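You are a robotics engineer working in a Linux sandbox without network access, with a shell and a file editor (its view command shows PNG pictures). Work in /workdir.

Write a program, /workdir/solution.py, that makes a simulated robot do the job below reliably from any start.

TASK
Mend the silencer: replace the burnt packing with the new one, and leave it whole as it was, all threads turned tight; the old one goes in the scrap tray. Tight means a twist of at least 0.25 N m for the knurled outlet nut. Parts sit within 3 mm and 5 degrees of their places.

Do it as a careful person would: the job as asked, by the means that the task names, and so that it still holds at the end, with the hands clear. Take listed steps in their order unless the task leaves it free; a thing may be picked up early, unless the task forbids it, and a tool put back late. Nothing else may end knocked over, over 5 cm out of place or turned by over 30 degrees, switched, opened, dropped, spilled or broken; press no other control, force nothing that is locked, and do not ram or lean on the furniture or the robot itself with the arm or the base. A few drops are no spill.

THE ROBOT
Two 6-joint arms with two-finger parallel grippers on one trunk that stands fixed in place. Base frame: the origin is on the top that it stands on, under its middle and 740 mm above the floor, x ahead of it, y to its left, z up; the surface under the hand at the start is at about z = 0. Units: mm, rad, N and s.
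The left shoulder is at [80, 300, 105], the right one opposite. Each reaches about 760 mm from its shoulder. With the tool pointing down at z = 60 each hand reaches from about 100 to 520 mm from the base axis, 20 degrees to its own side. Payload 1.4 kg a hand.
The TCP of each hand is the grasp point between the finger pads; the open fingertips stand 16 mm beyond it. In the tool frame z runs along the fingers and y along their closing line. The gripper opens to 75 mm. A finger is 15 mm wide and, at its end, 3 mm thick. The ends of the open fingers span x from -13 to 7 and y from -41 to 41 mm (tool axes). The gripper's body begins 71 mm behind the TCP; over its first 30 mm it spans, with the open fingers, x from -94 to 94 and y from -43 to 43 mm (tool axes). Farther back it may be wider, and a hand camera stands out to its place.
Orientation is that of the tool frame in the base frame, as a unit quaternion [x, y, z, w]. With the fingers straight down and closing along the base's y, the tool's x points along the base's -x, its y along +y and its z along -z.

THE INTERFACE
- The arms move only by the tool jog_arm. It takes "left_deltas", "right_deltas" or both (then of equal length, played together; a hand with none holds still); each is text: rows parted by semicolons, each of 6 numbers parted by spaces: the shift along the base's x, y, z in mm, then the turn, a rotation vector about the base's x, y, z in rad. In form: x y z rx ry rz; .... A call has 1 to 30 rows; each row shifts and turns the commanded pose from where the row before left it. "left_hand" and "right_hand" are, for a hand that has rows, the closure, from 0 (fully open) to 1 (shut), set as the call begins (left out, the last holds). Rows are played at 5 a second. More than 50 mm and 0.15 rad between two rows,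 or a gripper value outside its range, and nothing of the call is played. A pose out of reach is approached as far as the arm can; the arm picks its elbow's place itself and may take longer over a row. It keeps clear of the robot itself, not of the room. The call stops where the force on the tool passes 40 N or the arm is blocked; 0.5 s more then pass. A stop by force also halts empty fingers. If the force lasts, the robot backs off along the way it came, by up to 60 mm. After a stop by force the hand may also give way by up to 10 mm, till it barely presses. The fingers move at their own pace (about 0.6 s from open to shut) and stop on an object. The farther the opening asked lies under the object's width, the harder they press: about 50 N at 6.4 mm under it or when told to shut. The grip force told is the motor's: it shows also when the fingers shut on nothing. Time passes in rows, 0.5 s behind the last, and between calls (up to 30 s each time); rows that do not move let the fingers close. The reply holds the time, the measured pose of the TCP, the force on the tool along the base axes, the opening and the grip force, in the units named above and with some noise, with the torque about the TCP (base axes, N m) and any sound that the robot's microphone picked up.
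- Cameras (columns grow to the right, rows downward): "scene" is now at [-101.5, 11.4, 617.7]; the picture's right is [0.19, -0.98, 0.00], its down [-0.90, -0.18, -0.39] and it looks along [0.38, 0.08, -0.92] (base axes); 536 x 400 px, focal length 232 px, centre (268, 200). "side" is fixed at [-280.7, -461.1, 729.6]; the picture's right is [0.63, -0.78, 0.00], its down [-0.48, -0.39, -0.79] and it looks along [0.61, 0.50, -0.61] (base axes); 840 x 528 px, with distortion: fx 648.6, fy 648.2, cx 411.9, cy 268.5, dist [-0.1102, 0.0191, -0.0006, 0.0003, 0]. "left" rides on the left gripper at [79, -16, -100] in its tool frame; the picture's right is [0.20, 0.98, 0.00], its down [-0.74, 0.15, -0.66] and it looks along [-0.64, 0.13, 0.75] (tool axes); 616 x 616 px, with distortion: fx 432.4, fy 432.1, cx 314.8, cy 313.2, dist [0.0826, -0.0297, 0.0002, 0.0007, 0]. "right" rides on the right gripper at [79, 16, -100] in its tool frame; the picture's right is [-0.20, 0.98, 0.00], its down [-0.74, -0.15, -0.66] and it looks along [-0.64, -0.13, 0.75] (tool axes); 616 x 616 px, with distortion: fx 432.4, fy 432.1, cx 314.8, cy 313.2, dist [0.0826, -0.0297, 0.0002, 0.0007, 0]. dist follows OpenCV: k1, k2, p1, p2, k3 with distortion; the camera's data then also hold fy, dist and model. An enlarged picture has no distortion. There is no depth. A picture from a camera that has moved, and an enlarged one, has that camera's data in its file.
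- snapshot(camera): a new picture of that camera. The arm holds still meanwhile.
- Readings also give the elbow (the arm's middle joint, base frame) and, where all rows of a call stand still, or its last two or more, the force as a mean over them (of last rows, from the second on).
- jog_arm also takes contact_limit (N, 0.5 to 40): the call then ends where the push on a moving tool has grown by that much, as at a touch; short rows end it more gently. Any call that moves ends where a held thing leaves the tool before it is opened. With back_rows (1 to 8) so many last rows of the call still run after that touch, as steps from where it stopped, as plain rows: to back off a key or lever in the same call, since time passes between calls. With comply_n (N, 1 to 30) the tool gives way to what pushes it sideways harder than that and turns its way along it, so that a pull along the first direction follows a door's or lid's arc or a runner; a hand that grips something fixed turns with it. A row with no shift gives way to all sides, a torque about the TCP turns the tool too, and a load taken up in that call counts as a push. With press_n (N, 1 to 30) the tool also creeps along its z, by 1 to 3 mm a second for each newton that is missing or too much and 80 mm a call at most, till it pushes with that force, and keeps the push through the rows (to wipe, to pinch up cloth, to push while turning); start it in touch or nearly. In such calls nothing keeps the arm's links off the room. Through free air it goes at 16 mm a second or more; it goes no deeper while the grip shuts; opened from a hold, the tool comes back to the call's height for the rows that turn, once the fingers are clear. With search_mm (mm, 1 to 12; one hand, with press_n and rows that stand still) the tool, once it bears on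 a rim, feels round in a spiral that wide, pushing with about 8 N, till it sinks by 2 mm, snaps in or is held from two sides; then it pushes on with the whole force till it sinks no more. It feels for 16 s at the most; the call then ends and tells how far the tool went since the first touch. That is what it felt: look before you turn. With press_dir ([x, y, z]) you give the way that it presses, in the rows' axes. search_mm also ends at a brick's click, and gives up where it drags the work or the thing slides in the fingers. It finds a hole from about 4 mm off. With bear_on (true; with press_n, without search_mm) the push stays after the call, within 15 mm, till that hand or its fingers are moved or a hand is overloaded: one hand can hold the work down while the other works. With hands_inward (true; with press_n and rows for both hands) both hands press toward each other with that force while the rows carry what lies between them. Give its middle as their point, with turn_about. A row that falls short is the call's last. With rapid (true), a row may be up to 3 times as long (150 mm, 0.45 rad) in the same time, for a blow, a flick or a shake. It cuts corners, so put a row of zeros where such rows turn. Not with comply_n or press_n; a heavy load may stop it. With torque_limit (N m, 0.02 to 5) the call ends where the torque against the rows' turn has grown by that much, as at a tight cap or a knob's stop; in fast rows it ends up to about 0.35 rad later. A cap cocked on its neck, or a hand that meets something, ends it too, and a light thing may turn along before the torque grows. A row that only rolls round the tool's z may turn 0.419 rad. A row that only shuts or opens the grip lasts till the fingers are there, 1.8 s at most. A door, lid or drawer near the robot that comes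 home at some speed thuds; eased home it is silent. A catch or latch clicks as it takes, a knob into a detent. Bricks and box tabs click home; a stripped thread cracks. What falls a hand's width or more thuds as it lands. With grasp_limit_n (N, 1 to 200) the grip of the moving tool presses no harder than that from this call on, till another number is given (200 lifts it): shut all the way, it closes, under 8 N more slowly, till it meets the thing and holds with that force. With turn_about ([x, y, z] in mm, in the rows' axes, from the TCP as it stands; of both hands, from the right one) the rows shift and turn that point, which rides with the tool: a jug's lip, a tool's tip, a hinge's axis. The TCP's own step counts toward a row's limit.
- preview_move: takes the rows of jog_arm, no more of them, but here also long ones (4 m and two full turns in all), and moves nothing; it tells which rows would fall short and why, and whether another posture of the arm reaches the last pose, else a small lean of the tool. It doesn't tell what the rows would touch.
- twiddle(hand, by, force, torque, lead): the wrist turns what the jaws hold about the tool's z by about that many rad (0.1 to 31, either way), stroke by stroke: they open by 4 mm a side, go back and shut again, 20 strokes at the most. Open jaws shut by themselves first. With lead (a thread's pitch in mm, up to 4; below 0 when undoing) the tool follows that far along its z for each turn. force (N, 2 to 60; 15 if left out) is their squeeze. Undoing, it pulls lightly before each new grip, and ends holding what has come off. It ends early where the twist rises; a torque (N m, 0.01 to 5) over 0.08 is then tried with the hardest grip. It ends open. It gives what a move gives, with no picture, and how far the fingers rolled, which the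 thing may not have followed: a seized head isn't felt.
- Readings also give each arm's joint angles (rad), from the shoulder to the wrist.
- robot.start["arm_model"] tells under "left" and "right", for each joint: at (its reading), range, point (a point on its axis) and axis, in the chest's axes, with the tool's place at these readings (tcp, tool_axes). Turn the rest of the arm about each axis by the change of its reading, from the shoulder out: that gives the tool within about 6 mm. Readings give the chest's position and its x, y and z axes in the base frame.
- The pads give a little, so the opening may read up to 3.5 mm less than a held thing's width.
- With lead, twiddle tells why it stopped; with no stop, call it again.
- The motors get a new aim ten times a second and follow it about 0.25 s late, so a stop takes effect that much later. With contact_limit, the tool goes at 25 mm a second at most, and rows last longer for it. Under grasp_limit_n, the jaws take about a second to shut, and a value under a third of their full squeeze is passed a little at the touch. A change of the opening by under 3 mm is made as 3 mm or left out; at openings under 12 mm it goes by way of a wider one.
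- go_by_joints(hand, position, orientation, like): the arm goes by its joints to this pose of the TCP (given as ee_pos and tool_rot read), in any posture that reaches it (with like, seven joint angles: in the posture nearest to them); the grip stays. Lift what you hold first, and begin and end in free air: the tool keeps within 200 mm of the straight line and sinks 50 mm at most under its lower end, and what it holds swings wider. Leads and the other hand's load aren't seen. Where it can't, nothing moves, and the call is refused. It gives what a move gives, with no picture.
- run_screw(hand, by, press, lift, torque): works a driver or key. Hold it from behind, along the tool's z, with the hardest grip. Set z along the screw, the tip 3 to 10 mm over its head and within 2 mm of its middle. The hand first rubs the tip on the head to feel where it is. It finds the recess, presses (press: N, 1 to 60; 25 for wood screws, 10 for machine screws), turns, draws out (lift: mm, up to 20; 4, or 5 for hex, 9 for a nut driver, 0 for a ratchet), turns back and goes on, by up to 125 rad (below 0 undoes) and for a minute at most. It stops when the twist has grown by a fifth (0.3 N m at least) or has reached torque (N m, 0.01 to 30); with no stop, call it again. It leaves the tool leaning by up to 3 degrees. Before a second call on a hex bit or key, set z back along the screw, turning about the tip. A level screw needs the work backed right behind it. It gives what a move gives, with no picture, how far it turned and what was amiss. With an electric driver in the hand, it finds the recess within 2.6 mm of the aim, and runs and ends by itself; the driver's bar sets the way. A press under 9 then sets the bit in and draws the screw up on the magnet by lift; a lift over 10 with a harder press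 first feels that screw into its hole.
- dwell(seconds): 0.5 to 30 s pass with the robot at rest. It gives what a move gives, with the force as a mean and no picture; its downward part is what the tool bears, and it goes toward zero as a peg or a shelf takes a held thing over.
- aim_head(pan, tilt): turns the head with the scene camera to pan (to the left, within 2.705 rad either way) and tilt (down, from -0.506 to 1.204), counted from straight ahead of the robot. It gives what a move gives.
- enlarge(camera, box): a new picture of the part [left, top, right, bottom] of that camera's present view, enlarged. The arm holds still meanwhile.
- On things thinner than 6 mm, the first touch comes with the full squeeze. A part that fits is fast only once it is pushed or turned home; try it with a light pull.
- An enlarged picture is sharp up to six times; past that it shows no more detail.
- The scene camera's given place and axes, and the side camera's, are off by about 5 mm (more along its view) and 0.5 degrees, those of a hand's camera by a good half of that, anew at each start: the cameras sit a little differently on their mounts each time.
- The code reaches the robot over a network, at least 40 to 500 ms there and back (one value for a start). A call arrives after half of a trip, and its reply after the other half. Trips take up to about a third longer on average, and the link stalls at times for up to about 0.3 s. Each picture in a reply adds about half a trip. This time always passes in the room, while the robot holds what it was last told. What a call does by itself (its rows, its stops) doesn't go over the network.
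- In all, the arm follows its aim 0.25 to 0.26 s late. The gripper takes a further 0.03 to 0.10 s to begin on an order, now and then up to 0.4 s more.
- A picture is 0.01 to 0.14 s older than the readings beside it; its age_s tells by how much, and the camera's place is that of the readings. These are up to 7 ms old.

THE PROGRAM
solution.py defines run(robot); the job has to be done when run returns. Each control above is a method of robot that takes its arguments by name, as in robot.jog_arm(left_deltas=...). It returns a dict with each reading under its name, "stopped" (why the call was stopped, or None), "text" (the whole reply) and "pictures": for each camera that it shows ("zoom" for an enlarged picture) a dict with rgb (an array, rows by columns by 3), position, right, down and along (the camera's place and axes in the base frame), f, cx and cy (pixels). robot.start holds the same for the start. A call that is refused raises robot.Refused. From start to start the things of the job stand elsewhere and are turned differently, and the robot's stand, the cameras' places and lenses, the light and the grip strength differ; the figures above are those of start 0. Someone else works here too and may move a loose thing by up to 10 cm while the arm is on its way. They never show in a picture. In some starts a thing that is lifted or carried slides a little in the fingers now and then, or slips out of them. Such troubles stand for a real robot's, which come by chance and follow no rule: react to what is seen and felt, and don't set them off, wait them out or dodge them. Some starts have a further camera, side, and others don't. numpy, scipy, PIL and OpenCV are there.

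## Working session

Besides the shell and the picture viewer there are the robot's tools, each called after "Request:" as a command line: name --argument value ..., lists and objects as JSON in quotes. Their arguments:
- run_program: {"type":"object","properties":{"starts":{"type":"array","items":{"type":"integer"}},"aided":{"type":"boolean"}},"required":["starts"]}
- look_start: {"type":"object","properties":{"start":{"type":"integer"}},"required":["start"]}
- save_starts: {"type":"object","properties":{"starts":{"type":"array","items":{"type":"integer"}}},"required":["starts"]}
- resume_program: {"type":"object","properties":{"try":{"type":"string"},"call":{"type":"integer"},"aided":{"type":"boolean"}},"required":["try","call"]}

Start 0 reads:
clock: 0.0
left_ee_pos: [397.9, 296.3, 113.0]
left_tool_rot: [0.001, 1.0, -0.003, -0.009]
left_contact_force: [0.7, 0.1, -0.1]
left_torque: [0.01, 0.0, 0.04]
left_width: 75.0
left_gripper_force: 0.1
left_joint angles: [0.007, 0.447, 0.0, 1.326, 1.386, 1.564, 0.005]
left_elbow: [194.0, 299.1, 343.0]
right_ee_pos: [398.2, -296.7, 119.8]
right_tool_rot: [0.0, 1.0, 0.002, -0.014]
right_contact_force: [0.0, -0.2, 0.4]
right_torque: [0.04, 0.03, 0.03]
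right_width: 75.0
right_gripper_force: 0.1
right_joint angles: [0.007, 0.461, 0.0, 1.283, 1.428, 1.567, 0.007]
right_elbow: [196.8, -298.8, 341.9]
chest position: [0.1, -0.2, 105.0]
chest axes: [[1.0, 0.0, 0.0], [0.0, 1.0, 0.0], [0.0, 0.0, 1.0]]
head pan, tilt: [0.194, 1.169]
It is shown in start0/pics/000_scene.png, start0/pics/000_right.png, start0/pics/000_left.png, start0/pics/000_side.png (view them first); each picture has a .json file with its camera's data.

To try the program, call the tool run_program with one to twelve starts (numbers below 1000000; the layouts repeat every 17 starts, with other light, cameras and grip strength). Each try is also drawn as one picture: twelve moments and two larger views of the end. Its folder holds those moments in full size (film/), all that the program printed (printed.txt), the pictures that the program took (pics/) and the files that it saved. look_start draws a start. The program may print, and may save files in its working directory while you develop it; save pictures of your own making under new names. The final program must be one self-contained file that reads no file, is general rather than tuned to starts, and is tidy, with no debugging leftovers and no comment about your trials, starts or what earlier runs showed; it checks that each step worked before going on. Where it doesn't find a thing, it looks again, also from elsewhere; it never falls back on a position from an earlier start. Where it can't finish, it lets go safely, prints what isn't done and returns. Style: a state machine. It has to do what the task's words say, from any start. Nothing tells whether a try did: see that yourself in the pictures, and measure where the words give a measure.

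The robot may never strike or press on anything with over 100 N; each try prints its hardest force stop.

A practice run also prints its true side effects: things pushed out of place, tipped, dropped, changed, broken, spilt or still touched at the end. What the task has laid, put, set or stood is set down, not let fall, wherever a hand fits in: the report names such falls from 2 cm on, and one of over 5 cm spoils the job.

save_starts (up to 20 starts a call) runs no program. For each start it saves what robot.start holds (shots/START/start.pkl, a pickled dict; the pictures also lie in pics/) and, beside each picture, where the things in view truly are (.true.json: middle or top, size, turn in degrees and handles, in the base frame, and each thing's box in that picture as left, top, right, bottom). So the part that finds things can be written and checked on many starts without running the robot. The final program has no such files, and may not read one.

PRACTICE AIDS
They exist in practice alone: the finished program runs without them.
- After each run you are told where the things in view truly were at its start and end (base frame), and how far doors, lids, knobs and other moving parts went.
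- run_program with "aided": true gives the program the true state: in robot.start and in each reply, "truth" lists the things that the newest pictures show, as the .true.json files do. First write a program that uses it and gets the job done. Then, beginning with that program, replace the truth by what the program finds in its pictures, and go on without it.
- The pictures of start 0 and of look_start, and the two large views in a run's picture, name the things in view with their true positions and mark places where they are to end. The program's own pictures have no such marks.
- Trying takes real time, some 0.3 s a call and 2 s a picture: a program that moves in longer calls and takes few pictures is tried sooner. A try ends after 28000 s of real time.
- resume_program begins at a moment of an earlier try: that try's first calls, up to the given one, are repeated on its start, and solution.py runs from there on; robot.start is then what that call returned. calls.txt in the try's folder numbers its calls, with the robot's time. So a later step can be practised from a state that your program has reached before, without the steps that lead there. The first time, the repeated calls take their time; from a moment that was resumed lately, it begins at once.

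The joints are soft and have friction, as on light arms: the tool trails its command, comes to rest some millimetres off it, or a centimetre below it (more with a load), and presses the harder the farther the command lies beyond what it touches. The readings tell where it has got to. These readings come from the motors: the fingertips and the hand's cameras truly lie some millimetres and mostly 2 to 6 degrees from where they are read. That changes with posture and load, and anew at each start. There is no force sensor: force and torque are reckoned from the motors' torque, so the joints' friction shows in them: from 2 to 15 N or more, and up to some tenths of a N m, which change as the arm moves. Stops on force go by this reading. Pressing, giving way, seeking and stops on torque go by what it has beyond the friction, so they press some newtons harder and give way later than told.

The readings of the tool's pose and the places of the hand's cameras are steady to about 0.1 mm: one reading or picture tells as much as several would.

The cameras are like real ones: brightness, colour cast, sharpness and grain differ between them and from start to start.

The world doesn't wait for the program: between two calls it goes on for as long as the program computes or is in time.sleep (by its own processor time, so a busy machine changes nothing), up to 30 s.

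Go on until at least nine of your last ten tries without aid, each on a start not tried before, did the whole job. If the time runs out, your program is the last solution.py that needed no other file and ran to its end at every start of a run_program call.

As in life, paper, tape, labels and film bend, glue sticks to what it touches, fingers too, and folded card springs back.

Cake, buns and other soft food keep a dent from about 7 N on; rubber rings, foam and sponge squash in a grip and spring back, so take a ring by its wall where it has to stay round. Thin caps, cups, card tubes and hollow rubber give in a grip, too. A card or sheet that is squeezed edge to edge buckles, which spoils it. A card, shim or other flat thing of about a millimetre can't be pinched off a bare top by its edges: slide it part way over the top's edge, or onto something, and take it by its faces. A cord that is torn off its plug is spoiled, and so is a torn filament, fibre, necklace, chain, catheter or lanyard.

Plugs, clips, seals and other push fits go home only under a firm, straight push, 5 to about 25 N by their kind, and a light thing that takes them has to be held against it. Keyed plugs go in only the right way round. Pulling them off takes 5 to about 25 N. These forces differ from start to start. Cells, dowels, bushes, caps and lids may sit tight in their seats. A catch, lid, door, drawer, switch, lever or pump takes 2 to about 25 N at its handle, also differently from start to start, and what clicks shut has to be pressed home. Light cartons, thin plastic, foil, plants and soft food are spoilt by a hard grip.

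```bash
cd /workdir; ls -laR . | head -50; nproc; free -g; python3 -c "import numpy, scipy, cv2, PIL; print(numpy.__version__, scipy.__version__, cv2.__version__, PIL.__version__)"; python3 --version
```

```text
.:
total 16
drwxr-xr-x  4 agent agent 4096 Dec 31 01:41 .
drwxr-xr-x 22 root  root  4096 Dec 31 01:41 ..
drwxr-xr-x  2 agent agent 4096 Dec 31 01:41 pics
drwxr-xr-x  3 agent agent 4096 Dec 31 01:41 start0

./pics:
total 8
drwxr-xr-x 2 agent agent 4096 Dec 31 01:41 .
drwxr-xr-x 4 agent agent 4096 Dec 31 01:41 ..

./start0:
total 12
drwxr-xr-x 3 agent agent 4096 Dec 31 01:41 .
drwxr-xr-x 4 agent agent 4096 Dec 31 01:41 ..
drwxr-xr-x 2 agent agent 4096 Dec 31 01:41 pics

./start0/pics:
total 1708
drwxr-xr-x 2 agent agent   4096 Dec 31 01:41 .
drwxr-xr-x 3 agent agent   4096 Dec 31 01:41 ..
-rw-r--r-- 1 agent agent    272 Jan  1  1970 000_left.json
-rw-r--r-- 1 agent agent 516701 Jan  1  1970 000_left.png
-rw-r--r-- 1 agent agent    275 Jan  1  1970 000_right.json
-rw-r--r-- 1 agent agent 315237 Jan  1  1970 000_right.png
-rw-r--r-- 1 agent agent    194 Jan  1  1970 000_scene.json
-rw-r--r-- 1 agent agent 336136 Jan  1  1970 000_scene.png
-rw-r--r-- 1 agent agent    276 Jan  1  1970 000_side.json
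-rw-r--r-- 1 agent agent 545355 Jan  1  1970 000_side.png
2
               total        used        free      shared  buff/cache   available
Mem:               3           0           3           0           0           3
Swap:              0           0           0
2.3.5 1.16.1 4.12.0 12.3.0
Python 3.13.15
```

View /workdir/start0/pics/000_scene.png

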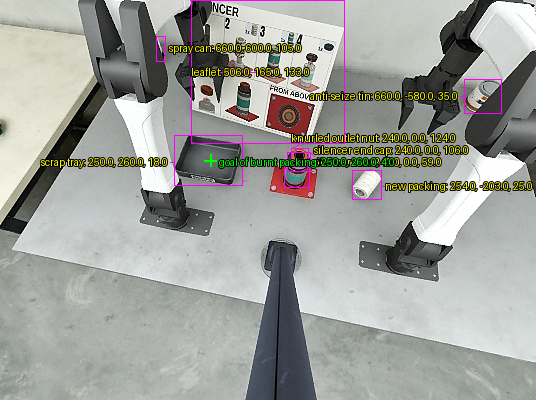

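View /workdir/start0/pics/000_side.png

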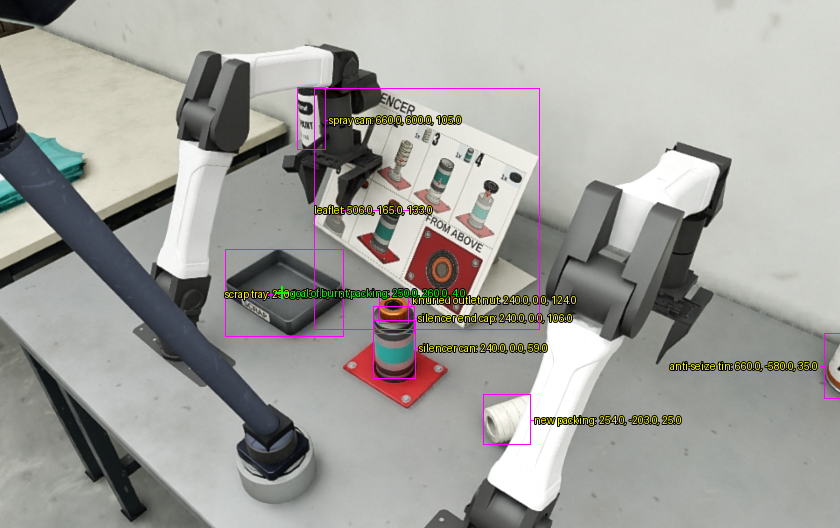

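View /workdir/start0/pics/000_left.png

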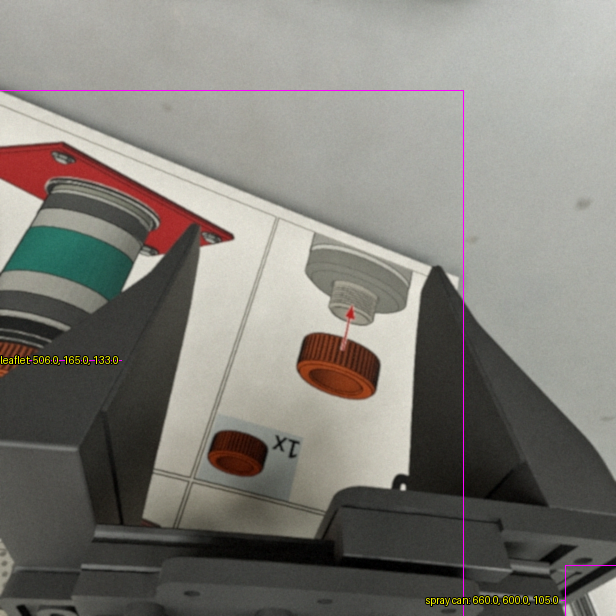

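View /workdir/start0/pics/000_right.png

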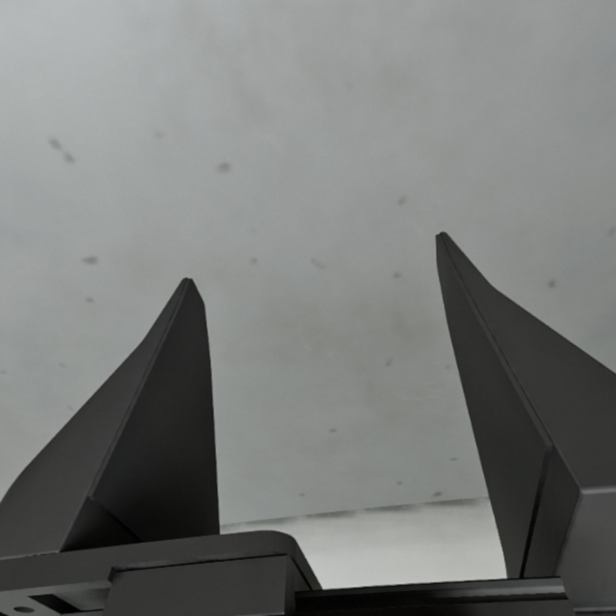

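Request:
save_starts --starts '[0,1,2,3,4,5,6,7,8,9,10,11,12,13,14,15,16]'

```text
shots/0: start.pkl, pics/000_scene.true.json, pics/000_right.true.json, pics/000_left.true.json, pics/000_side.true.json
shots/1: start.pkl, pics/000_scene.true.json, pics/000_right.true.json, pics/000_left.true.json, pics/000_side.true.json
shots/2: start.pkl, pics/000_scene.true.json, pics/000_right.true.json, pics/000_left.true.json, pics/000_side.true.json
shots/3: start.pkl, pics/000_scene.true.json, pics/000_right.true.json, pics/000_left.true.json, pics/000_side.true.json
shots/4: start.pkl, pics/000_scene.true.json, pics/000_right.true.json, pics/000_left.true.json, pics/000_side.true.json
shots/5: start.pkl, pics/000_scene.true.json, pics/000_right.true.json, pics/000_left.true.json, pics/000_side.true.json
shots/6: start.pkl, pics/000_scene.true.json, pics/000_right.true.json, pics/000_left.true.json, pics/000_side.true.json
shots/7: start.pkl, pics/000_scene.true.json, pics/000_right.true.json, pics/000_left.true.json, pics/000_side.true.json
shots/8: start.pkl, pics/000_scene.true.json, pics/000_right.true.json, pics/000_left.true.json, pics/000_side.true.json
shots/9: start.pkl, pics/000_scene.true.json, pics/000_right.true.json, pics/000_left.true.json, pics/000_side.true.json
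shots/10: start.pkl, pics/000_scene.true.json, pics/000_right.true.json, pics/000_left.true.json, pics/000_side.true.json
shots/11: start.pkl, pics/000_scene.true.json, pics/000_right.true.json, pics/000_left.true.json, pics/000_side.true.json
shots/12: start.pkl, pics/000_scene.true.json, pics/000_right.true.json, pics/000_left.true.json, pics/000_side.true.json
shots/13: start.pkl, pics/000_scene.true.json, pics/000_right.true.json, pics/000_left.true.json, pics/000_side.true.json
shots/14: start.pkl, pics/000_scene.true.json, pics/000_right.true.json, pics/000_left.true.json, pics/000_side.true.json
shots/15: start.pkl, pics/000_scene.true.json, pics/000_right.true.json, pics/000_left.true.json, pics/000_side.true.json
shots/16: start.pkl, pics/000_scene.true.json, pics/000_right.true.json, pics/000_left.true.json, pics/000_side.true.json
```

```bash
cd /workdir; cat start0/pics/*.json
```

```text
{"position": [320.6, 281.0, 214.9], "right": [-0.2008, 0.9796, -0.0039], "down": [0.7493, 0.156, 0.6435], "along": [0.631, 0.1263, -0.7654], "f": 432.4, "cx": 314.8, "cy": 313.2, "fy": 432.1, "dist": [0.0826, -0.0297, 0.0002, 0.0007, 0], "model": "radial", "age_s": 0.037}{"position": [323.4, -281.3, 222.4], "right": [0.2027, 0.9793, -0.0033], "down": [0.7561, -0.1543, 0.636], "along": [0.6223, -0.1314, -0.7717], "f": 432.4, "cx": 314.8, "cy": 313.2, "fy": 432.1, "dist": [0.0826, -0.0297, 0.0002, 0.0007, 0], "model": "radial", "age_s": 0.037}{"position": [-101.5, 11.4, 617.7], "right": [0.1921, -0.9814, 0.0], "down": [-0.9032, -0.1768, -0.391], "along": [0.3838, 0.0751, -0.9204], "f": 232.2, "cx": 268.0, "cy": 200.0, "age_s": 0.032}{"position": [-280.7, -461.1, 729.6], "right": [0.6286, -0.7777, 0.0], "down": [-0.4772, -0.3857, -0.7896], "along": [0.6141, 0.4964, -0.6136],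 "f": 648.6, "cx": 411.9, "cy": 268.5, "fy": 648.2, "dist": [-0.1102, 0.0191, -0.0006, 0.0003, 0], "model": "radial", "age_s": 0.074}
```

```bash
cd /workdir; ls shots/0 shots/0/pics; cat shots/0/pics/000_scene.true.json; echo; cat shots/0/pics/000_side.true.json; python3 -c "
import pickle
d=pickle.load(open('shots/0/start.pkl','rb'))
for k,v in d.items():
    if k=='pictures':
        for c,p in v.items(): print(c,{a:(b.shape if hasattr(b,'shape') else b) for a,b in p.items()})
    else: print(k,repr(v))
"
```

```text
shots/0:
pics
start.pkl

shots/0/pics:
000_left.json
000_left.png
000_left.true.json
000_right.json
000_right.png
000_right.true.json
000_scene.json
000_scene.png
000_scene.true.json
000_side.json
000_side.png
000_side.true.json
{"time_s": 0.0, "things": [{"name": "new packing", "centre": [254.0, -203.0, 25.0], "size": [51.0, 51.0, 70.0], "yaw": -119.0, "tilt": 90, "foot_top_z": [0.0, 51.0], "box": [352, 170, 381, 199]}, {"name": "silencer can", "centre": [240.0, 0.0, 59.0], "size": [58.0, 58.0, 90.0], "yaw": -90.0, "tilt": 0, "foot_top_z": [14.0, 104.0], "box": [284, 162, 309, 187]}, {"name": "silencer end cap", "centre": [240.0, 0.0, 106.0], "size": [58.0, 58.0, 20.0], "yaw": -90.0, "tilt": 0, "foot_top_z": [96.0, 116.0], "box": [287, 152, 310, 171]}, {"name": "knurled outlet nut", "centre": [240.0, 0.0, 124.0], "size": [41.0, 41.0, 17.0], "yaw": -90.0, "tilt": 0, "foot_top_z": [116.0, 133.0], "box": [291, 148, 308, 166]}, {"name": "scrap tray", "top": [250.0, 260.0, 4.0], "size": [164.0, 124.0], "yaw": -90.0}, {"name": "leaflet", "centre": [506.0, 165.0, 133.0], "size": [420.0, 193.0, 265.0], "yaw": -99.0, "tilt": 0, "foot_top_z": [0.0, 265.0], "box": [191, 0, 344, 143]}, {"name": "scrap tray", "centre": [250.0, 260.0, 18.0], "size": [170.0, 130.0, 35.0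], "yaw": -90.0, "tilt": 0, "foot_top_z": [0.0, 35.0], "box": [174, 135, 242, 185]}, {"name": "anti-seize tin", "centre": [660.0, -580.0, 35.0], "size": [77.0, 77.0, 70.0], "yaw": -67.0, "tilt": 0, "foot_top_z": [0.0, 70.0], "box": [464, 79, 501, 113]}, {"name": "spray can", "centre": [660.0, 600.0, 105.0], "size": [65.0, 62.0, 210.0], "yaw": -114.0, "tilt": 0, "foot_top_z": [0.0, 210.0], "box": [156, 36, 165, 61]}]}
{"time_s": 0.0, "things": [{"name": "new packing", "centre": [254.0, -203.0, 25.0], "size": [51.0, 51.0, 70.0], "yaw": -119.0, "tilt": 90, "foot_top_z": [0.0, 51.0], "box": [483, 394, 530, 444]}, {"name": "silencer can", "centre": [240.0, 0.0, 59.0], "size": [58.0, 58.0, 90.0], "yaw": -90.0, "tilt": 0, "foot_top_z": [14.0, 104.0], "box": [373, 320, 415, 378]}, {"name": "silencer end cap", "centre": [240.0, 0.0, 106.0], "size": [58.0, 58.0, 20.0], "yaw": -90.0, "tilt": 0, "foot_top_z": [96.0, 116.0], "box": [373, 306, 414, 333]}, {"name": "knurled outlet nut", "centre": [240.0, 0.0, 124.0], "size": [41.0, 41.0, 17.0], "yaw": -90.0, "tilt": 0, "foot_top_z": [116.0, 133.0], "box": [379, 296, 408, 323]}, {"name": "scrap tray", "top": [250.0, 260.0, 4.0], "size": [164.0, 124.0], "yaw": -90.0}, {"name": "leaflet", "centre": [506.0, 165.0, 133.0], "size": [420.0, 193.0, 265.0], "yaw": -99.0, "tilt": 0, "foot_top_z": [0.0, 265.0], "box": [314, 88, 539, 329]}, {"name": "scrap tray", "centre": [250.0, 260.0, 18.0], "size": [170.0, 130.0, 35.0], "yaw": -90.0, "tilt": 0, "foot_top_z": [0.0, 35.0], "box": [225, 249, 343, 336]}, {"name": "anti-seize tin", "centre": [660.0, -580.0, 35.0], "size": [77.0, 77.0, 70.0], "yaw": -67.0, "tilt": 0, "foot_top_z": [0.0, 70.0], "box": [824, 333, 848, 398]}, {"name": "spray can", "centre": [660.0, 600.0, 105.0], "size": [65.0, 62.0, 210.0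], "yaw": -114.0, "tilt": 0, "foot_top_z": [0.0, 210.0], "box": [297, 87, 325, 149]}]}stopped None
text 'clock: 0.0\nleft_ee_pos: [397.9, 296.3, 113.0]\nleft_tool_rot: [0.001, 1.0, -0.003, -0.009]\nleft_contact_force: [0.7, 0.1, -0.1]\nleft_torque: [0.01, 0.0, 0.04]\nleft_width: 75.0\nleft_gripper_force: 0.1\nleft_joint angles: [0.007, 0.447, 0.0, 1.326, 1.386, 1.564, 0.005]\nleft_elbow: [194.0, 299.1, 343.0]\nright_ee_pos: [398.2, -296.7, 119.8]\nright_tool_rot: [0.0, 1.0, 0.002, -0.014]\nright_contact_force: [0.0, -0.2, 0.4]\nright_torque: [0.04, 0.03, 0.03]\nright_width: 75.0\nright_gripper_force: 0.1\nright_joint angles: [0.007, 0.461, 0.0, 1.283, 1.428, 1.567, 0.007]\nright_elbow: [196.8, -298.8, 341.9]\nchest position: [0.1, -0.2, 105.0]\nchest axes: [[1.0, 0.0, 0.0], [0.0, 1.0, 0.0], [0.0, 0.0, 1.0]]\nhead pan, tilt: [0.194, 1.169]'
clock 0.0
left_ee_pos [397.9, 296.3, 113.0]
left_tool_rot [0.001, 1.0, -0.003, -0.009]
left_contact_force [0.7, 0.1, -0.1]
left_torque [0.01, 0.0, 0.04]
left_width 75.0
left_gripper_force 0.1
left_joint angles [0.007, 0.447, 0.0, 1.326, 1.386, 1.564, 0.005]
left_elbow [194.0, 299.1, 343.0]
right_ee_pos [398.2, -296.7, 119.8]
right_tool_rot [0.0, 1.0, 0.002, -0.014]
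right_contact_force [0.0, -0.2, 0.4]
right_torque [0.04, 0.03, 0.03]
right_width 75.0
right_gripper_force 0.1
right_joint angles [0.007, 0.461, 0.0, 1.283, 1.428, 1.567, 0.007]
right_elbow [196.8, -298.8, 341.9]
chest position [0.1, -0.2, 105.0]
chest axes [[1.0, 0.0, 0.0], [0.0, 1.0, 0.0], [0.0, 0.0, 1.0]]
head pan, tilt [0.194, 1.169]
scene {'position': (3,), 'right': (3,), 'down': (3,), 'along': (3,), 'f': 232.2, 'cx': 268.0, 'cy': 200.0, 'age_s': 0.032, 'rgb': (400, 536, 3)}
right {'position': (3,), 'right': (3,), 'down': (3,), 'along': (3,), 'f': 432.4, 'cx': 314.8, 'cy': 313.2, 'fy': 432.1, 'dist': (5,), 'model': 'radial', 'age_s': 0.037, 'rgb': (616, 616, 3)}
left {'position': (3,), 'right': (3,), 'down': (3,), 'along': (3,), 'f': 432.4, 'cx': 314.8, 'cy': 313.2, 'fy': 432.1, 'dist': (5,), 'model': 'radial', 'age_s': 0.037, 'rgb': (616, 616, 3)}
side {'position': (3,), 'right': (3,), 'down': (3,), 'along': (3,), 'f': 648.6, 'cx': 411.9, 'cy': 268.5, 'fy': 648.2, 'dist': (5,), 'model': 'radial', 'age_s': 0.074, 'rgb': (528, 840, 3)}
arm_model {'left': {'at': [0.00698, 0.44698, 0.00017, 1.32593, 1.38597, 1.56416, 0.00489], 'range': [[-2.58309, 3.01942], [-1.53589, 2.05949], [0.0, 0.0], [0.03491, 3.05433], [-1.53589, 1.53589], [0.03491, 3.10669], [-2.05949, 2.05949]], 'point': [[60.0, 300.0, -40.9], [80.0, 299.8, 0.0], [80.0, 299.8, 0.0], [194.1, 299.0, 238.1], [446.1, 297.3, 247.7], [484.4, 297.1, 173.0], [444.3, 297.1, 138.4]], 'axis': [[0.0, 0.0, -1.0], [0.0069, 1.0, 0.0], [0.0, 0.0, 0.0], [0.0069, 1.0, 0.0], [0.0069, 1.0, 0.0], [0.9998, -0.0069, -0.0172], [0.0173, 0.0065, 0.9998]], 'slides': [False, False, False, False, False, False, False], 'tcp': [398.0, 296.4, 8.2], 'tool_axes': [[-0.9999, 0.0021, 0.0172], [0.002, 1.0, -0.0065], [-0.0173, -0.0065, -0.9998]]},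 'right': {'at': [0.00733, 0.46007, 0.0, 1.28212, 1.42768, 1.56765, 0.00698], 'range': [[-2.58309, 3.01942], [-1.53589, 2.05949], [0.0, 0.0], [0.03491, 3.05433], [-1.53589, 1.53589], [0.03491, 3.10669], [-2.05949, 2.05949]], 'point': [[60.0, -300.0, -40.9], [80.0, -299.8, 0.0], [80.0, -299.8, 0.0], [197.2, -299.0, 236.6], [448.8, -297.1, 253.9], [486.2, -296.9, 178.9], [445.7, -297.1, 144.7]], 'axis': [[0.0, 0.0, 1.0], [-0.0074, 1.0, 0.0], [0.0, 0.0, 0.0], [-0.0074, 1.0, 0.0], [-0.0074, 1.0, 0.0], [-0.9996, -0.0073, 0.0282], [-0.0283, 0.0029, -0.9996]], 'slides': [False, False, False, False, False, False, False], 'tcp': [398.1, -296.7, 15.0], 'tool_axes': [[-0.9996, -0.0003, 0.0283], [-0.0003, 1.0, 0.0029], [-0.0283, 0.0029, -0.9996]]}}
```

```bash
cd /workdir; python3 -c "
import json,pickle,numpy as np
for s in range(17):
    d=pickle.load(open(f'shots/{s}/start.pkl','rb'))
    print('---',s,list(d['pictures']),d['left_ee_pos'],d['right_ee_pos'],d['pictures']['scene']['position'],d.get('head pan, tilt'),d['chest position'], d['pictures']['scene']['f'])
    seen={}
    for c in d['pictures']:
        t=json.load(open(f'shots/{s}/pics/000_{c}.true.json'))
        for o in (t if isinstance(t,list) else t['things']):
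            seen[o['name']]=o
    for n,o in seen.items(): print('   ',{k:v for k,v in o.items() if k!='box'})
"
```

```text
--- 0 ['scene', 'right', 'left', 'side'] [397.9, 296.3, 113.0] [398.2, -296.7, 119.8] [-101.5   11.4  617.7] [0.194, 1.169] [0.1, -0.2, 105.0] 232.2
    {'name': 'new packing', 'centre': [254.0, -203.0, 25.0], 'size': [51.0, 51.0, 70.0], 'yaw': -119.0, 'tilt': 90, 'foot_top_z': [0.0, 51.0]}
    {'name': 'silencer can', 'centre': [240.0, 0.0, 59.0], 'size': [58.0, 58.0, 90.0], 'yaw': -90.0, 'tilt': 0, 'foot_top_z': [14.0, 104.0]}
    {'name': 'silencer end cap', 'centre': [240.0, 0.0, 106.0], 'size': [58.0, 58.0, 20.0], 'yaw': -90.0, 'tilt': 0, 'foot_top_z': [96.0, 116.0]}
    {'name': 'knurled outlet nut', 'centre': [240.0, 0.0, 124.0], 'size': [41.0, 41.0, 17.0], 'yaw': -90.0, 'tilt': 0, 'foot_top_z': [116.0, 133.0]}
    {'name': 'scrap tray', 'centre': [250.0, 260.0, 18.0], 'size': [170.0, 130.0, 35.0], 'yaw': -90.0, 'tilt': 0, 'foot_top_z': [0.0, 35.0]}
    {'name': 'leaflet', 'centre': [506.0, 165.0, 133.0], 'size': [420.0, 193.0, 265.0], 'yaw': -99.0, 'tilt': 0, 'foot_top_z': [0.0, 265.0]}
    {'name': 'anti-seize tin', 'centre': [660.0, -580.0, 35.0], 'size': [77.0, 77.0, 70.0], 'yaw': -67.0, 'tilt': 0, 'foot_top_z': [0.0, 70.0]}
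    {'name': 'spray can', 'centre': [660.0, 600.0, 105.0], 'size': [65.0, 62.0, 210.0], 'yaw': -114.0, 'tilt': 0, 'foot_top_z': [0.0, 210.0]}
--- 1 ['scene', 'right', 'left', 'side'] [395.5, 297.4, 113.3] [397.8, -297.0, 120.0] [-100.3    8.6  618.3] [0.143, 1.159] [-0.0, 0.1, 105.1] 207.1
    {'name': 'new packing', 'centre': [155.0, -100.0, 25.0], 'size': [51.0, 51.0, 70.0], 'yaw': 71.0, 'tilt': 90, 'foot_top_z': [0.0, 51.0]}
    {'name': 'silencer can', 'centre': [290.0, -150.0, 59.0], 'size': [58.0, 58.0, 90.0], 'yaw': -90.0, 'tilt': 0, 'foot_top_z': [14.0, 104.0]}
    {'name': 'silencer end cap', 'centre': [290.0, -150.0, 106.0], 'size': [58.0, 58.0, 20.0], 'yaw': -90.0, 'tilt': 0, 'foot_top_z': [96.0, 116.0]}
    {'name': 'knurled outlet nut', 'centre': [290.0, -150.0, 124.0], 'size': [41.0, 41.0, 17.0], 'yaw': -90.0, 'tilt': 0, 'foot_top_z': [116.0, 133.0]}
    {'name': 'scrap tray', 'centre': [300.0, 110.0, 18.0], 'size': [170.0, 130.0, 35.0], 'yaw': -90.0, 'tilt': 0, 'foot_top_z': [0.0, 35.0]}
    {'name': 'leaflet', 'centre': [551.0, 157.0, 133.0], 'size': [420.0, 193.0, 265.0], 'yaw': -94.0, 'tilt': 0, 'foot_top_z': [0.0, 265.0]}
    {'name': 'spray can', 'centre': [710.0, 450.0, 105.0], 'size': [65.0, 62.0, 210.0], 'yaw': -114.0, 'tilt': 0, 'foot_top_z': [0.0, 210.0]}
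--- 2 ['scene', 'right', 'left', 'side'] [398.0, 296.5, 105.7] [398.3, -296.5, 120.5] [-90.    4.1 627.2] [0.058, 1.023] [-0.2, 0.1, 105.0] 257.6
    {'name': 'new packing', 'centre': [258.0, -215.0, 25.0], 'size': [51.0, 51.0, 70.0], 'yaw': -13.0, 'tilt': 90, 'foot_top_z': [0.0, 51.0]}
    {'name': 'silencer can', 'centre': [290.0, -50.0, 59.0], 'size': [58.0, 58.0, 90.0], 'yaw': -90.0, 'tilt': 0, 'foot_top_z': [14.0, 104.0]}
    {'name': 'silencer end cap', 'centre': [290.0, -50.0, 106.0], 'size': [58.0, 58.0, 20.0], 'yaw': -90.0, 'tilt': 0, 'foot_top_z': [96.0, 116.0]}
    {'name': 'knurled outlet nut', 'centre': [290.0, -50.0, 124.0], 'size': [41.0, 41.0, 17.0], 'yaw': -90.0, 'tilt': 0, 'foot_top_z': [116.0, 133.0]}
    {'name': 'scrap tray', 'centre': [300.0, 210.0, 18.0], 'size': [170.0, 130.0, 35.0], 'yaw': -90.0, 'tilt': 0, 'foot_top_z': [0.0, 35.0]}
    {'name': 'leaflet', 'centre': [612.0, 174.0, 133.0], 'size': [420.0, 193.0, 265.0], 'yaw': -107.0, 'tilt': 0, 'foot_top_z': [0.0, 265.0]}
    {'name': 'spray can', 'centre': [710.0, 550.0, 105.0], 'size': [65.0, 62.0, 210.0], 'yaw': -114.0, 'tilt': 0, 'foot_top_z': [0.0, 210.0]}
--- 3 ['scene', 'right', 'left', 'side'] [397.8, 297.1, 114.7] [397.1, -296.7, 121.6] [-81.1 -12.3 639.3] [-0.155, 0.862] [-0.1, -0.1, 105.1] 202.1
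    {'name': 'new packing', 'centre': [275.0, -351.0, 25.0], 'size': [51.0, 51.0, 70.0], 'yaw': 140.0, 'tilt': 90, 'foot_top_z': [0.0, 51.0]}
    {'name': 'silencer can', 'centre': [240.0, -100.0, 59.0], 'size': [58.0, 58.0, 90.0], 'yaw': -90.0, 'tilt': 0, 'foot_top_z': [14.0, 104.0]}
    {'name': 'silencer end cap', 'centre': [240.0, -100.0, 106.0], 'size': [58.0, 58.0, 20.0], 'yaw': -90.0, 'tilt': 0, 'foot_top_z': [96.0, 116.0]}
    {'name': 'knurled outlet nut', 'centre': [240.0, -100.0, 124.0], 'size': [41.0, 41.0, 17.0], 'yaw': -90.0, 'tilt': 0, 'foot_top_z': [116.0, 133.0]}
    {'name': 'scrap tray', 'centre': [250.0, 160.0, 18.0], 'size': [170.0, 130.0, 35.0], 'yaw': -90.0, 'tilt': 0, 'foot_top_z': [0.0, 35.0]}
    {'name': 'leaflet', 'centre': [490.0, 77.0, 133.0], 'size': [420.0, 193.0, 265.0], 'yaw': -98.0, 'tilt': 0, 'foot_top_z': [0.0, 265.0]}
    {'name': 'spray can', 'centre': [660.0, 500.0, 105.0], 'size': [65.0, 62.0, 210.0], 'yaw': -114.0, 'tilt': 0, 'foot_top_z': [0.0, 210.0]}
--- 4 ['scene', 'right', 'left', 'side'] [398.2, 296.5, 114.0] [398.4, -297.0, 120.4] [-94.3  -0.8 623. ] [-0.012, 1.086] [0.1, -0.0, 104.9] 275.2
    {'name': 'new packing', 'centre': [98.0, -140.0, 25.0], 'size': [51.0, 51.0, 70.0], 'yaw': -20.0, 'tilt': 90, 'foot_top_z': [0.0, 51.0]}
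    {'name': 'silencer can', 'centre': [290.0, -100.0, 59.0], 'size': [58.0, 58.0, 90.0], 'yaw': -90.0, 'tilt': 0, 'foot_top_z': [14.0, 104.0]}
    {'name': 'silencer end cap', 'centre': [290.0, -100.0, 106.0], 'size': [58.0, 58.0, 20.0], 'yaw': -90.0, 'tilt': 0, 'foot_top_z': [96.0, 116.0]}
    {'name': 'knurled outlet nut', 'centre': [290.0, -100.0, 124.0], 'size': [41.0, 41.0, 17.0], 'yaw': -90.0, 'tilt': 0, 'foot_top_z': [116.0, 133.0]}
    {'name': 'scrap tray', 'centre': [300.0, 160.0, 18.0], 'size': [170.0, 130.0, 35.0], 'yaw': -90.0, 'tilt': 0, 'foot_top_z': [0.0, 35.0]}
    {'name': 'leaflet', 'centre': [565.0, 17.0, 133.0], 'size': [420.0, 193.0, 265.0], 'yaw': -72.0, 'tilt': 0, 'foot_top_z': [0.0, 265.0]}
    {'name': 'spray can', 'centre': [710.0, 500.0, 105.0], 'size': [65.0, 62.0, 210.0], 'yaw': -114.0, 'tilt': 0, 'foot_top_z': [0.0, 210.0]}
--- 5 ['scene', 'right', 'left', 'side'] [397.3, 296.6, 114.1] [397.4, -296.8, 121.5] [-100.4   24.1  621.5] [0.384, 1.107] [0.1, 0.1, 104.9] 250.9
    {'name': 'new packing', 'centre': [164.0, -139.0, 25.0], 'size': [51.0, 51.0, 70.0], 'yaw': 92.0, 'tilt': 90, 'foot_top_z': [0.0, 51.0]}
    {'name': 'silencer can', 'centre': [290.0, -50.0, 59.0], 'size': [58.0, 58.0, 90.0], 'yaw': -90.0, 'tilt': 0, 'foot_top_z': [14.0, 104.0]}
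    {'name': 'silencer end cap', 'centre': [290.0, -50.0, 106.0], 'size': [58.0, 58.0, 20.0], 'yaw': -90.0, 'tilt': 0, 'foot_top_z': [96.0, 116.0]}
    {'name': 'knurled outlet nut', 'centre': [290.0, -50.0, 124.0], 'size': [41.0, 41.0, 17.0], 'yaw': -90.0, 'tilt': 0, 'foot_top_z': [116.0, 133.0]}
    {'name': 'scrap tray', 'centre': [300.0, 210.0, 18.0], 'size': [170.0, 130.0, 35.0], 'yaw': -90.0, 'tilt': 0, 'foot_top_z': [0.0, 35.0]}
    {'name': 'leaflet', 'centre': [584.0, 66.0, 133.0], 'size': [420.0, 193.0, 265.0], 'yaw': -96.0, 'tilt': 0, 'foot_top_z': [0.0, 265.0]}
    {'name': 'spray can', 'centre': [710.0, 550.0, 105.0], 'size': [65.0, 62.0, 210.0], 'yaw': -114.0, 'tilt': 0, 'foot_top_z': [0.0, 210.0]}
--- 6 ['scene', 'right', 'left', 'side'] [398.3, 296.5, 112.8] [397.6, -296.8, 121.1] [-81.8  16.3 639.4] [0.206, 0.86] [0.1, -0.2, 105.1] 242.9
    {'name': 'new packing', 'centre': [328.0, -145.0, 25.0], 'size': [51.0, 51.0, 70.0], 'yaw': -117.0, 'tilt': 90, 'foot_top_z': [0.0, 51.0]}
    {'name': 'silencer can', 'centre': [290.0, 50.0, 59.0], 'size': [58.0, 58.0, 90.0], 'yaw': -90.0, 'tilt': 0, 'foot_top_z': [14.0, 104.0]}
    {'name': 'silencer end cap', 'centre': [290.0, 50.0, 106.0], 'size': [58.0, 58.0, 20.0], 'yaw': -90.0, 'tilt': 0, 'foot_top_z': [96.0, 116.0]}
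    {'name': 'knurled outlet nut', 'centre': [290.0, 50.0, 124.0], 'size': [41.0, 41.0, 17.0], 'yaw': -90.0, 'tilt': 0, 'foot_top_z': [116.0, 133.0]}
    {'name': 'scrap tray', 'centre': [300.0, 310.0, 18.0], 'size': [170.0, 130.0, 35.0], 'yaw': -90.0, 'tilt': 0, 'foot_top_z': [0.0, 35.0]}
    {'name': 'leaflet', 'centre': [634.0, 276.0, 133.0], 'size': [420.0, 193.0, 265.0], 'yaw': -102.0, 'tilt': 0, 'foot_top_z': [0.0, 265.0]}
    {'name': 'anti-seize tin', 'centre': [710.0, -530.0, 35.0], 'size': [77.0, 77.0, 70.0], 'yaw': -67.0, 'tilt': 0, 'foot_top_z': [0.0, 70.0]}
--- 7 ['scene', 'right', 'left', 'side'] [396.3, 296.5, 113.6] [398.2, -297.2, 120.6] [-75.5  10.4 647.9] [0.122, 0.757] [0.0, 0.0, 105.0] 200.8
    {'name': 'new packing', 'centre': [323.0, -244.0, 25.0], 'size': [51.0, 51.0, 70.0], 'yaw': 19.0, 'tilt': 90, 'foot_top_z': [0.0, 51.0]}
    {'name': 'silencer can', 'centre': [290.0, -100.0, 59.0], 'size': [58.0, 58.0, 90.0], 'yaw': -90.0, 'tilt': 0, 'foot_top_z': [14.0, 104.0]}
    {'name': 'silencer end cap', 'centre': [290.0, -100.0, 106.0], 'size': [58.0, 58.0, 20.0], 'yaw': -90.0, 'tilt': 0, 'foot_top_z': [96.0, 116.0]}
    {'name': 'knurled outlet nut', 'centre': [290.0, -100.0, 124.0], 'size': [41.0, 41.0, 17.0], 'yaw': -90.0, 'tilt': 0, 'foot_top_z': [116.0, 133.0]}
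    {'name': 'scrap tray', 'centre': [300.0, 160.0, 18.0], 'size': [170.0, 130.0, 35.0], 'yaw': -90.0, 'tilt': 0, 'foot_top_z': [0.0, 35.0]}
    {'name': 'leaflet', 'centre': [568.0, 97.0, 133.0], 'size': [420.0, 193.0, 265.0], 'yaw': -109.0, 'tilt': 0, 'foot_top_z': [0.0, 265.0]}
    {'name': 'spray can', 'centre': [710.0, 500.0, 105.0], 'size': [65.0, 62.0, 210.0], 'yaw': -114.0, 'tilt': 0, 'foot_top_z': [0.0, 210.0]}
--- 8 ['scene', 'right', 'left', 'side'] [397.6, 296.8, 105.8] [417.0, -296.0, 130.6] [-89.2   7.4 625.2] [0.105, 1.025] [-0.1, 0.0, 105.0] 262.1
    {'name': 'new packing', 'centre': [251.0, -120.0, 25.0], 'size': [51.0, 51.0, 70.0], 'yaw': 8.0, 'tilt': 90, 'foot_top_z': [0.0, 51.0]}
    {'name': 'silencer can', 'centre': [290.0, 50.0, 59.0], 'size': [58.0, 58.0, 90.0], 'yaw': -90.0, 'tilt': 0, 'foot_top_z': [14.0, 104.0]}
    {'name': 'silencer end cap', 'centre': [290.0, 50.0, 106.0], 'size': [58.0, 58.0, 20.0], 'yaw': -90.0, 'tilt': 0, 'foot_top_z': [96.0, 116.0]}
    {'name': 'knurled outlet nut', 'centre': [290.0, 50.0, 124.0], 'size': [41.0, 41.0, 17.0], 'yaw': -90.0, 'tilt': 0, 'foot_top_z': [116.0, 133.0]}
    {'name': 'scrap tray', 'centre': [300.0, 310.0, 18.0], 'size': [170.0, 130.0, 35.0], 'yaw': -90.0, 'tilt': 0, 'foot_top_z': [0.0, 35.0]}
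    {'name': 'leaflet', 'centre': [575.0, 235.0, 133.0], 'size': [420.0, 193.0, 265.0], 'yaw': -104.0, 'tilt': 0, 'foot_top_z': [0.0, 265.0]}
    {'name': 'anti-seize tin', 'centre': [710.0, -530.0, 35.0], 'size': [77.0, 77.0, 70.0], 'yaw': -67.0, 'tilt': 0, 'foot_top_z': [0.0, 70.0]}
--- 9 ['scene', 'right', 'left', 'side'] [398.6, 297.0, 114.7] [398.1, -296.9, 120.8] [-8.810e+01  5.000e-01  6.291e+02] [0.007, 0.995] [0.0, 0.0, 104.9] 244.5
    {'name': 'new packing', 'centre': [149.0, -213.0, 25.0], 'size': [51.0, 51.0, 70.0], 'yaw': 7.0, 'tilt': 90, 'foot_top_z': [0.0, 51.0]}
    {'name': 'silencer can', 'centre': [290.0, -50.0, 59.0], 'size': [58.0, 58.0, 90.0], 'yaw': -90.0, 'tilt': 0, 'foot_top_z': [14.0, 104.0]}
    {'name': 'silencer end cap', 'centre': [290.0, -50.0, 106.0], 'size': [58.0, 58.0, 20.0], 'yaw': -90.0, 'tilt': 0, 'foot_top_z': [96.0, 116.0]}
    {'name': 'knurled outlet nut', 'centre': [290.0, -50.0, 124.0], 'size': [41.0, 41.0, 17.0], 'yaw': -90.0, 'tilt': 0, 'foot_top_z': [116.0, 133.0]}
    {'name': 'scrap tray', 'centre': [300.0, 210.0, 18.0], 'size': [170.0, 130.0, 35.0], 'yaw': -90.0, 'tilt': 0, 'foot_top_z': [0.0, 35.0]}
    {'name': 'leaflet', 'centre': [581.0, 194.0, 133.0], 'size': [420.0, 193.0, 265.0], 'yaw': -87.0, 'tilt': 0, 'foot_top_z': [0.0, 265.0]}
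    {'name': 'spray can', 'centre': [710.0, 550.0, 105.0], 'size': [65.0, 62.0, 210.0], 'yaw': -114.0, 'tilt': 0, 'foot_top_z': [0.0, 210.0]}
--- 10 ['scene', 'right', 'left', 'side'] [396.4, 297.1, 113.1] [398.0, -296.6, 120.0] [-97.1  21.2 623.6] [0.326, 1.077] [0.1, -0.2, 104.8] 230.3
    {'name': 'new packing', 'centre': [215.0, 27.0, 25.0], 'size': [51.0, 51.0, 70.0], 'yaw': -2.0, 'tilt': 90, 'foot_top_z': [0.0, 51.0]}
    {'name': 'silencer can', 'centre': [290.0, 0.0, 59.0], 'size': [58.0, 58.0, 90.0], 'yaw': -90.0, 'tilt': 0, 'foot_top_z': [14.0, 104.0]}
    {'name': 'silencer end cap', 'centre': [290.0, 0.0, 106.0], 'size': [58.0, 58.0, 20.0], 'yaw': -90.0, 'tilt': 0, 'foot_top_z': [96.0, 116.0]}
    {'name': 'knurled outlet nut', 'centre': [290.0, 0.0, 124.0], 'size': [41.0, 41.0, 17.0], 'yaw': -90.0, 'tilt': 0, 'foot_top_z': [116.0, 133.0]}
    {'name': 'scrap tray', 'centre': [300.0, 260.0, 18.0], 'size': [170.0, 130.0, 35.0], 'yaw': -90.0, 'tilt': 0, 'foot_top_z': [0.0, 35.0]}
    {'name': 'leaflet', 'centre': [592.0, 109.0, 133.0], 'size': [420.0, 193.0, 265.0], 'yaw': -78.0, 'tilt': 0, 'foot_top_z': [0.0, 265.0]}
    {'name': 'anti-seize tin', 'centre': [710.0, -580.0, 35.0], 'size': [77.0, 77.0, 70.0], 'yaw': -67.0, 'tilt': 0, 'foot_top_z': [0.0, 70.0]}
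    {'name': 'spray can', 'centre': [710.0, 600.0, 105.0], 'size': [65.0, 62.0, 210.0], 'yaw': -114.0, 'tilt': 0, 'foot_top_z': [0.0, 210.0]}
--- 11 ['scene', 'right', 'left', 'side'] [398.2, 296.8, 113.9] [397.5, -296.9, 121.5] [-98.6   5.7 619.3] [0.093, 1.141] [-0.1, 0.0, 104.9] 270.0
    {'name': 'new packing', 'centre': [31.0, -109.0, 25.0], 'size': [51.0, 51.0, 70.0], 'yaw': 69.0, 'tilt': 90, 'foot_top_z': [0.0, 51.0]}
    {'name': 'silencer can', 'centre': [240.0, 0.0, 59.0], 'size': [58.0, 58.0, 90.0], 'yaw': -90.0, 'tilt': 0, 'foot_top_z': [14.0, 104.0]}
    {'name': 'silencer end cap', 'centre': [240.0, 0.0, 106.0], 'size': [58.0, 58.0, 20.0], 'yaw': -90.0, 'tilt': 0, 'foot_top_z': [96.0, 116.0]}
    {'name': 'knurled outlet nut', 'centre': [240.0, 0.0, 124.0], 'size': [41.0, 41.0, 17.0], 'yaw': -90.0, 'tilt': 0, 'foot_top_z': [116.0, 133.0]}
    {'name': 'scrap tray', 'centre': [250.0, 260.0, 18.0], 'size': [170.0, 130.0, 35.0], 'yaw': -90.0, 'tilt': 0, 'foot_top_z': [0.0, 35.0]}
    {'name': 'leaflet', 'centre': [571.0, 217.0, 133.0], 'size': [420.0, 193.0, 265.0], 'yaw': -99.0, 'tilt': 0, 'foot_top_z': [0.0, 265.0]}
    {'name': 'anti-seize tin', 'centre': [660.0, -580.0, 35.0], 'size': [77.0, 77.0, 70.0], 'yaw': -67.0, 'tilt': 0, 'foot_top_z': [0.0, 70.0]}
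    {'name': 'spray can', 'centre': [660.0, 600.0, 105.0], 'size': [65.0, 62.0, 210.0], 'yaw': -114.0, 'tilt': 0, 'foot_top_z': [0.0, 210.0]}
--- 12 ['scene', 'right', 'left', 'side'] [397.7, 297.2, 114.3] [397.4, -296.6, 121.7] [-97.5  16.4 621.9] [0.257, 1.101] [-0.0, -0.1, 104.9] 271.3
    {'name': 'new packing', 'centre': [379.0, -182.0, 25.0], 'size': [51.0, 51.0, 70.0], 'yaw': -124.0, 'tilt': 90, 'foot_top_z': [0.0, 51.0]}
    {'name': 'silencer can', 'centre': [290.0, -50.0, 59.0], 'size': [58.0, 58.0, 90.0], 'yaw': -90.0, 'tilt': 0, 'foot_top_z': [14.0, 104.0]}
    {'name': 'silencer end cap', 'centre': [290.0, -50.0, 106.0], 'size': [58.0, 58.0, 20.0], 'yaw': -90.0, 'tilt': 0, 'foot_top_z': [96.0, 116.0]}
    {'name': 'knurled outlet nut', 'centre': [290.0, -50.0, 124.0], 'size': [41.0, 41.0, 17.0], 'yaw': -90.0, 'tilt': 0, 'foot_top_z': [116.0, 133.0]}
    {'name': 'scrap tray', 'centre': [300.0, 210.0, 18.0], 'size': [170.0, 130.0, 35.0], 'yaw': -90.0, 'tilt': 0, 'foot_top_z': [0.0, 35.0]}
    {'name': 'leaflet', 'centre': [593.0, 139.0, 133.0], 'size': [420.0, 193.0, 265.0], 'yaw': -80.0, 'tilt': 0, 'foot_top_z': [0.0, 265.0]}
    {'name': 'spray can', 'centre': [710.0, 550.0, 105.0], 'size': [65.0, 62.0, 210.0], 'yaw': -114.0, 'tilt': 0, 'foot_top_z': [0.0, 210.0]}
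--- 13 ['scene', 'right', 'left', 'side'] [397.3, 297.0, 117.3] [397.5, -297.4, 121.6] [-93.6 -17.  625.6] [-0.251, 1.045] [-0.0, 0.1, 104.9] 243.5
    {'name': 'new packing', 'centre': [330.0, -246.0, 25.0], 'size': [51.0, 51.0, 70.0], 'yaw': -87.0, 'tilt': 90, 'foot_top_z': [0.0, 51.0]}
    {'name': 'silencer can', 'centre': [290.0, -100.0, 59.0], 'size': [58.0, 58.0, 90.0], 'yaw': -90.0, 'tilt': 0, 'foot_top_z': [14.0, 104.0]}
    {'name': 'silencer end cap', 'centre': [290.0, -100.0, 106.0], 'size': [58.0, 58.0, 20.0], 'yaw': -90.0, 'tilt': 0, 'foot_top_z': [96.0, 116.0]}
    {'name': 'knurled outlet nut', 'centre': [290.0, -100.0, 124.0], 'size': [41.0, 41.0, 17.0], 'yaw': -90.0, 'tilt': 0, 'foot_top_z': [116.0, 133.0]}
    {'name': 'scrap tray', 'centre': [300.0, 160.0, 18.0], 'size': [170.0, 130.0, 35.0], 'yaw': -90.0, 'tilt': 0, 'foot_top_z': [0.0, 35.0]}
    {'name': 'leaflet', 'centre': [644.0, 176.0, 133.0], 'size': [420.0, 193.0, 265.0], 'yaw': -83.0, 'tilt': 0, 'foot_top_z': [0.0, 265.0]}
    {'name': 'spray can', 'centre': [710.0, 500.0, 105.0], 'size': [65.0, 62.0, 210.0], 'yaw': -114.0, 'tilt': 0, 'foot_top_z': [0.0, 210.0]}
--- 14 ['scene', 'right', 'left', 'side'] [398.0, 296.9, 117.2] [395.8, -296.9, 122.6] [-103.6   20.1  617.9] [0.342, 1.164] [-0.0, -0.0, 105.1] 232.7
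    {'name': 'new packing', 'centre': [116.0, -115.0, 25.0], 'size': [51.0, 51.0, 70.0], 'yaw': -109.0, 'tilt': 90, 'foot_top_z': [0.0, 51.0]}
    {'name': 'silencer can', 'centre': [240.0, 0.0, 59.0], 'size': [58.0, 58.0, 90.0], 'yaw': -90.0, 'tilt': 0, 'foot_top_z': [14.0, 104.0]}
    {'name': 'silencer end cap', 'centre': [240.0, 0.0, 106.0], 'size': [58.0, 58.0, 20.0], 'yaw': -90.0, 'tilt': 0, 'foot_top_z': [96.0, 116.0]}
    {'name': 'knurled outlet nut', 'centre': [240.0, 0.0, 124.0], 'size': [41.0, 41.0, 17.0], 'yaw': -90.0, 'tilt': 0, 'foot_top_z': [116.0, 133.0]}
    {'name': 'scrap tray', 'centre': [250.0, 260.0, 18.0], 'size': [170.0, 130.0, 35.0], 'yaw': -90.0, 'tilt': 0, 'foot_top_z': [0.0, 35.0]}
    {'name': 'leaflet', 'centre': [521.0, 292.0, 133.0], 'size': [420.0, 193.0, 265.0], 'yaw': -75.0, 'tilt': 0, 'foot_top_z': [0.0, 265.0]}
    {'name': 'anti-seize tin', 'centre': [660.0, -580.0, 35.0], 'size': [77.0, 77.0, 70.0], 'yaw': -67.0, 'tilt': 0, 'foot_top_z': [0.0, 70.0]}
    {'name': 'spray can', 'centre': [660.0, 600.0, 105.0], 'size': [65.0, 62.0, 210.0], 'yaw': -114.0, 'tilt': 0, 'foot_top_z': [0.0, 210.0]}
--- 15 ['scene', 'right', 'left', 'side'] [397.2, 296.7, 126.6] [398.4, -297.2, 128.1] [-7.700e+01  5.000e-01  6.441e+02] [0.005, 0.803] [0.2, 0.0, 104.9] 266.0
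    {'name': 'new packing', 'centre': [410.0, -169.0, 25.0], 'size': [51.0, 51.0, 70.0], 'yaw': -64.0, 'tilt': 90, 'foot_top_z': [0.0, 51.0]}
    {'name': 'silencer can', 'centre': [290.0, -50.0, 59.0], 'size': [58.0, 58.0, 90.0], 'yaw': -90.0, 'tilt': 0, 'foot_top_z': [14.0, 104.0]}
    {'name': 'silencer end cap', 'centre': [290.0, -50.0, 106.0], 'size': [58.0, 58.0, 20.0], 'yaw': -90.0, 'tilt': 0, 'foot_top_z': [96.0, 116.0]}
    {'name': 'knurled outlet nut', 'centre': [290.0, -50.0, 124.0], 'size': [41.0, 41.0, 17.0], 'yaw': -90.0, 'tilt': 0, 'foot_top_z': [116.0, 133.0]}
    {'name': 'scrap tray', 'centre': [300.0, 210.0, 18.0], 'size': [170.0, 130.0, 35.0], 'yaw': -90.0, 'tilt': 0, 'foot_top_z': [0.0, 35.0]}
    {'name': 'leaflet', 'centre': [549.0, 301.0, 133.0], 'size': [420.0, 193.0, 265.0], 'yaw': -88.0, 'tilt': 0, 'foot_top_z': [0.0, 265.0]}
    {'name': 'spray can', 'centre': [710.0, 550.0, 105.0], 'size': [65.0, 62.0, 210.0], 'yaw': -114.0, 'tilt': 0, 'foot_top_z': [0.0, 210.0]}
--- 16 ['scene', 'right', 'left', 'side'] [398.2, 296.2, 107.5] [398.1, -296.9, 120.4] [-91.3   3.2 625.8] [0.045, 1.042] [-0.2, 0.2, 104.9] 275.5
    {'name': 'new packing', 'centre': [303.0, -245.0, 25.0], 'size': [51.0, 51.0, 70.0], 'yaw': -111.0, 'tilt': 90, 'foot_top_z': [0.0, 51.0]}
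    {'name': 'silencer can', 'centre': [240.0, -100.0, 59.0], 'size': [58.0, 58.0, 90.0], 'yaw': -90.0, 'tilt': 0, 'foot_top_z': [14.0, 104.0]}
    {'name': 'silencer end cap', 'centre': [240.0, -100.0, 106.0], 'size': [58.0, 58.0, 20.0], 'yaw': -90.0, 'tilt': 0, 'foot_top_z': [96.0, 116.0]}
    {'name': 'knurled outlet nut', 'centre': [240.0, -100.0, 124.0], 'size': [41.0, 41.0, 17.0], 'yaw': -90.0, 'tilt': 0, 'foot_top_z': [116.0, 133.0]}
    {'name': 'scrap tray', 'centre': [250.0, 160.0, 18.0], 'size': [170.0, 130.0, 35.0], 'yaw': -90.0, 'tilt': 0, 'foot_top_z': [0.0, 35.0]}
    {'name': 'leaflet', 'centre': [555.0, 177.0, 133.0], 'size': [420.0, 193.0, 265.0], 'yaw': -92.0, 'tilt': 0, 'foot_top_z': [0.0, 265.0]}
    {'name': 'spray can', 'centre': [660.0, 500.0, 105.0], 'size': [65.0, 62.0, 210.0], 'yaw': -114.0, 'tilt': 0, 'foot_top_z': [0.0, 210.0]}
```

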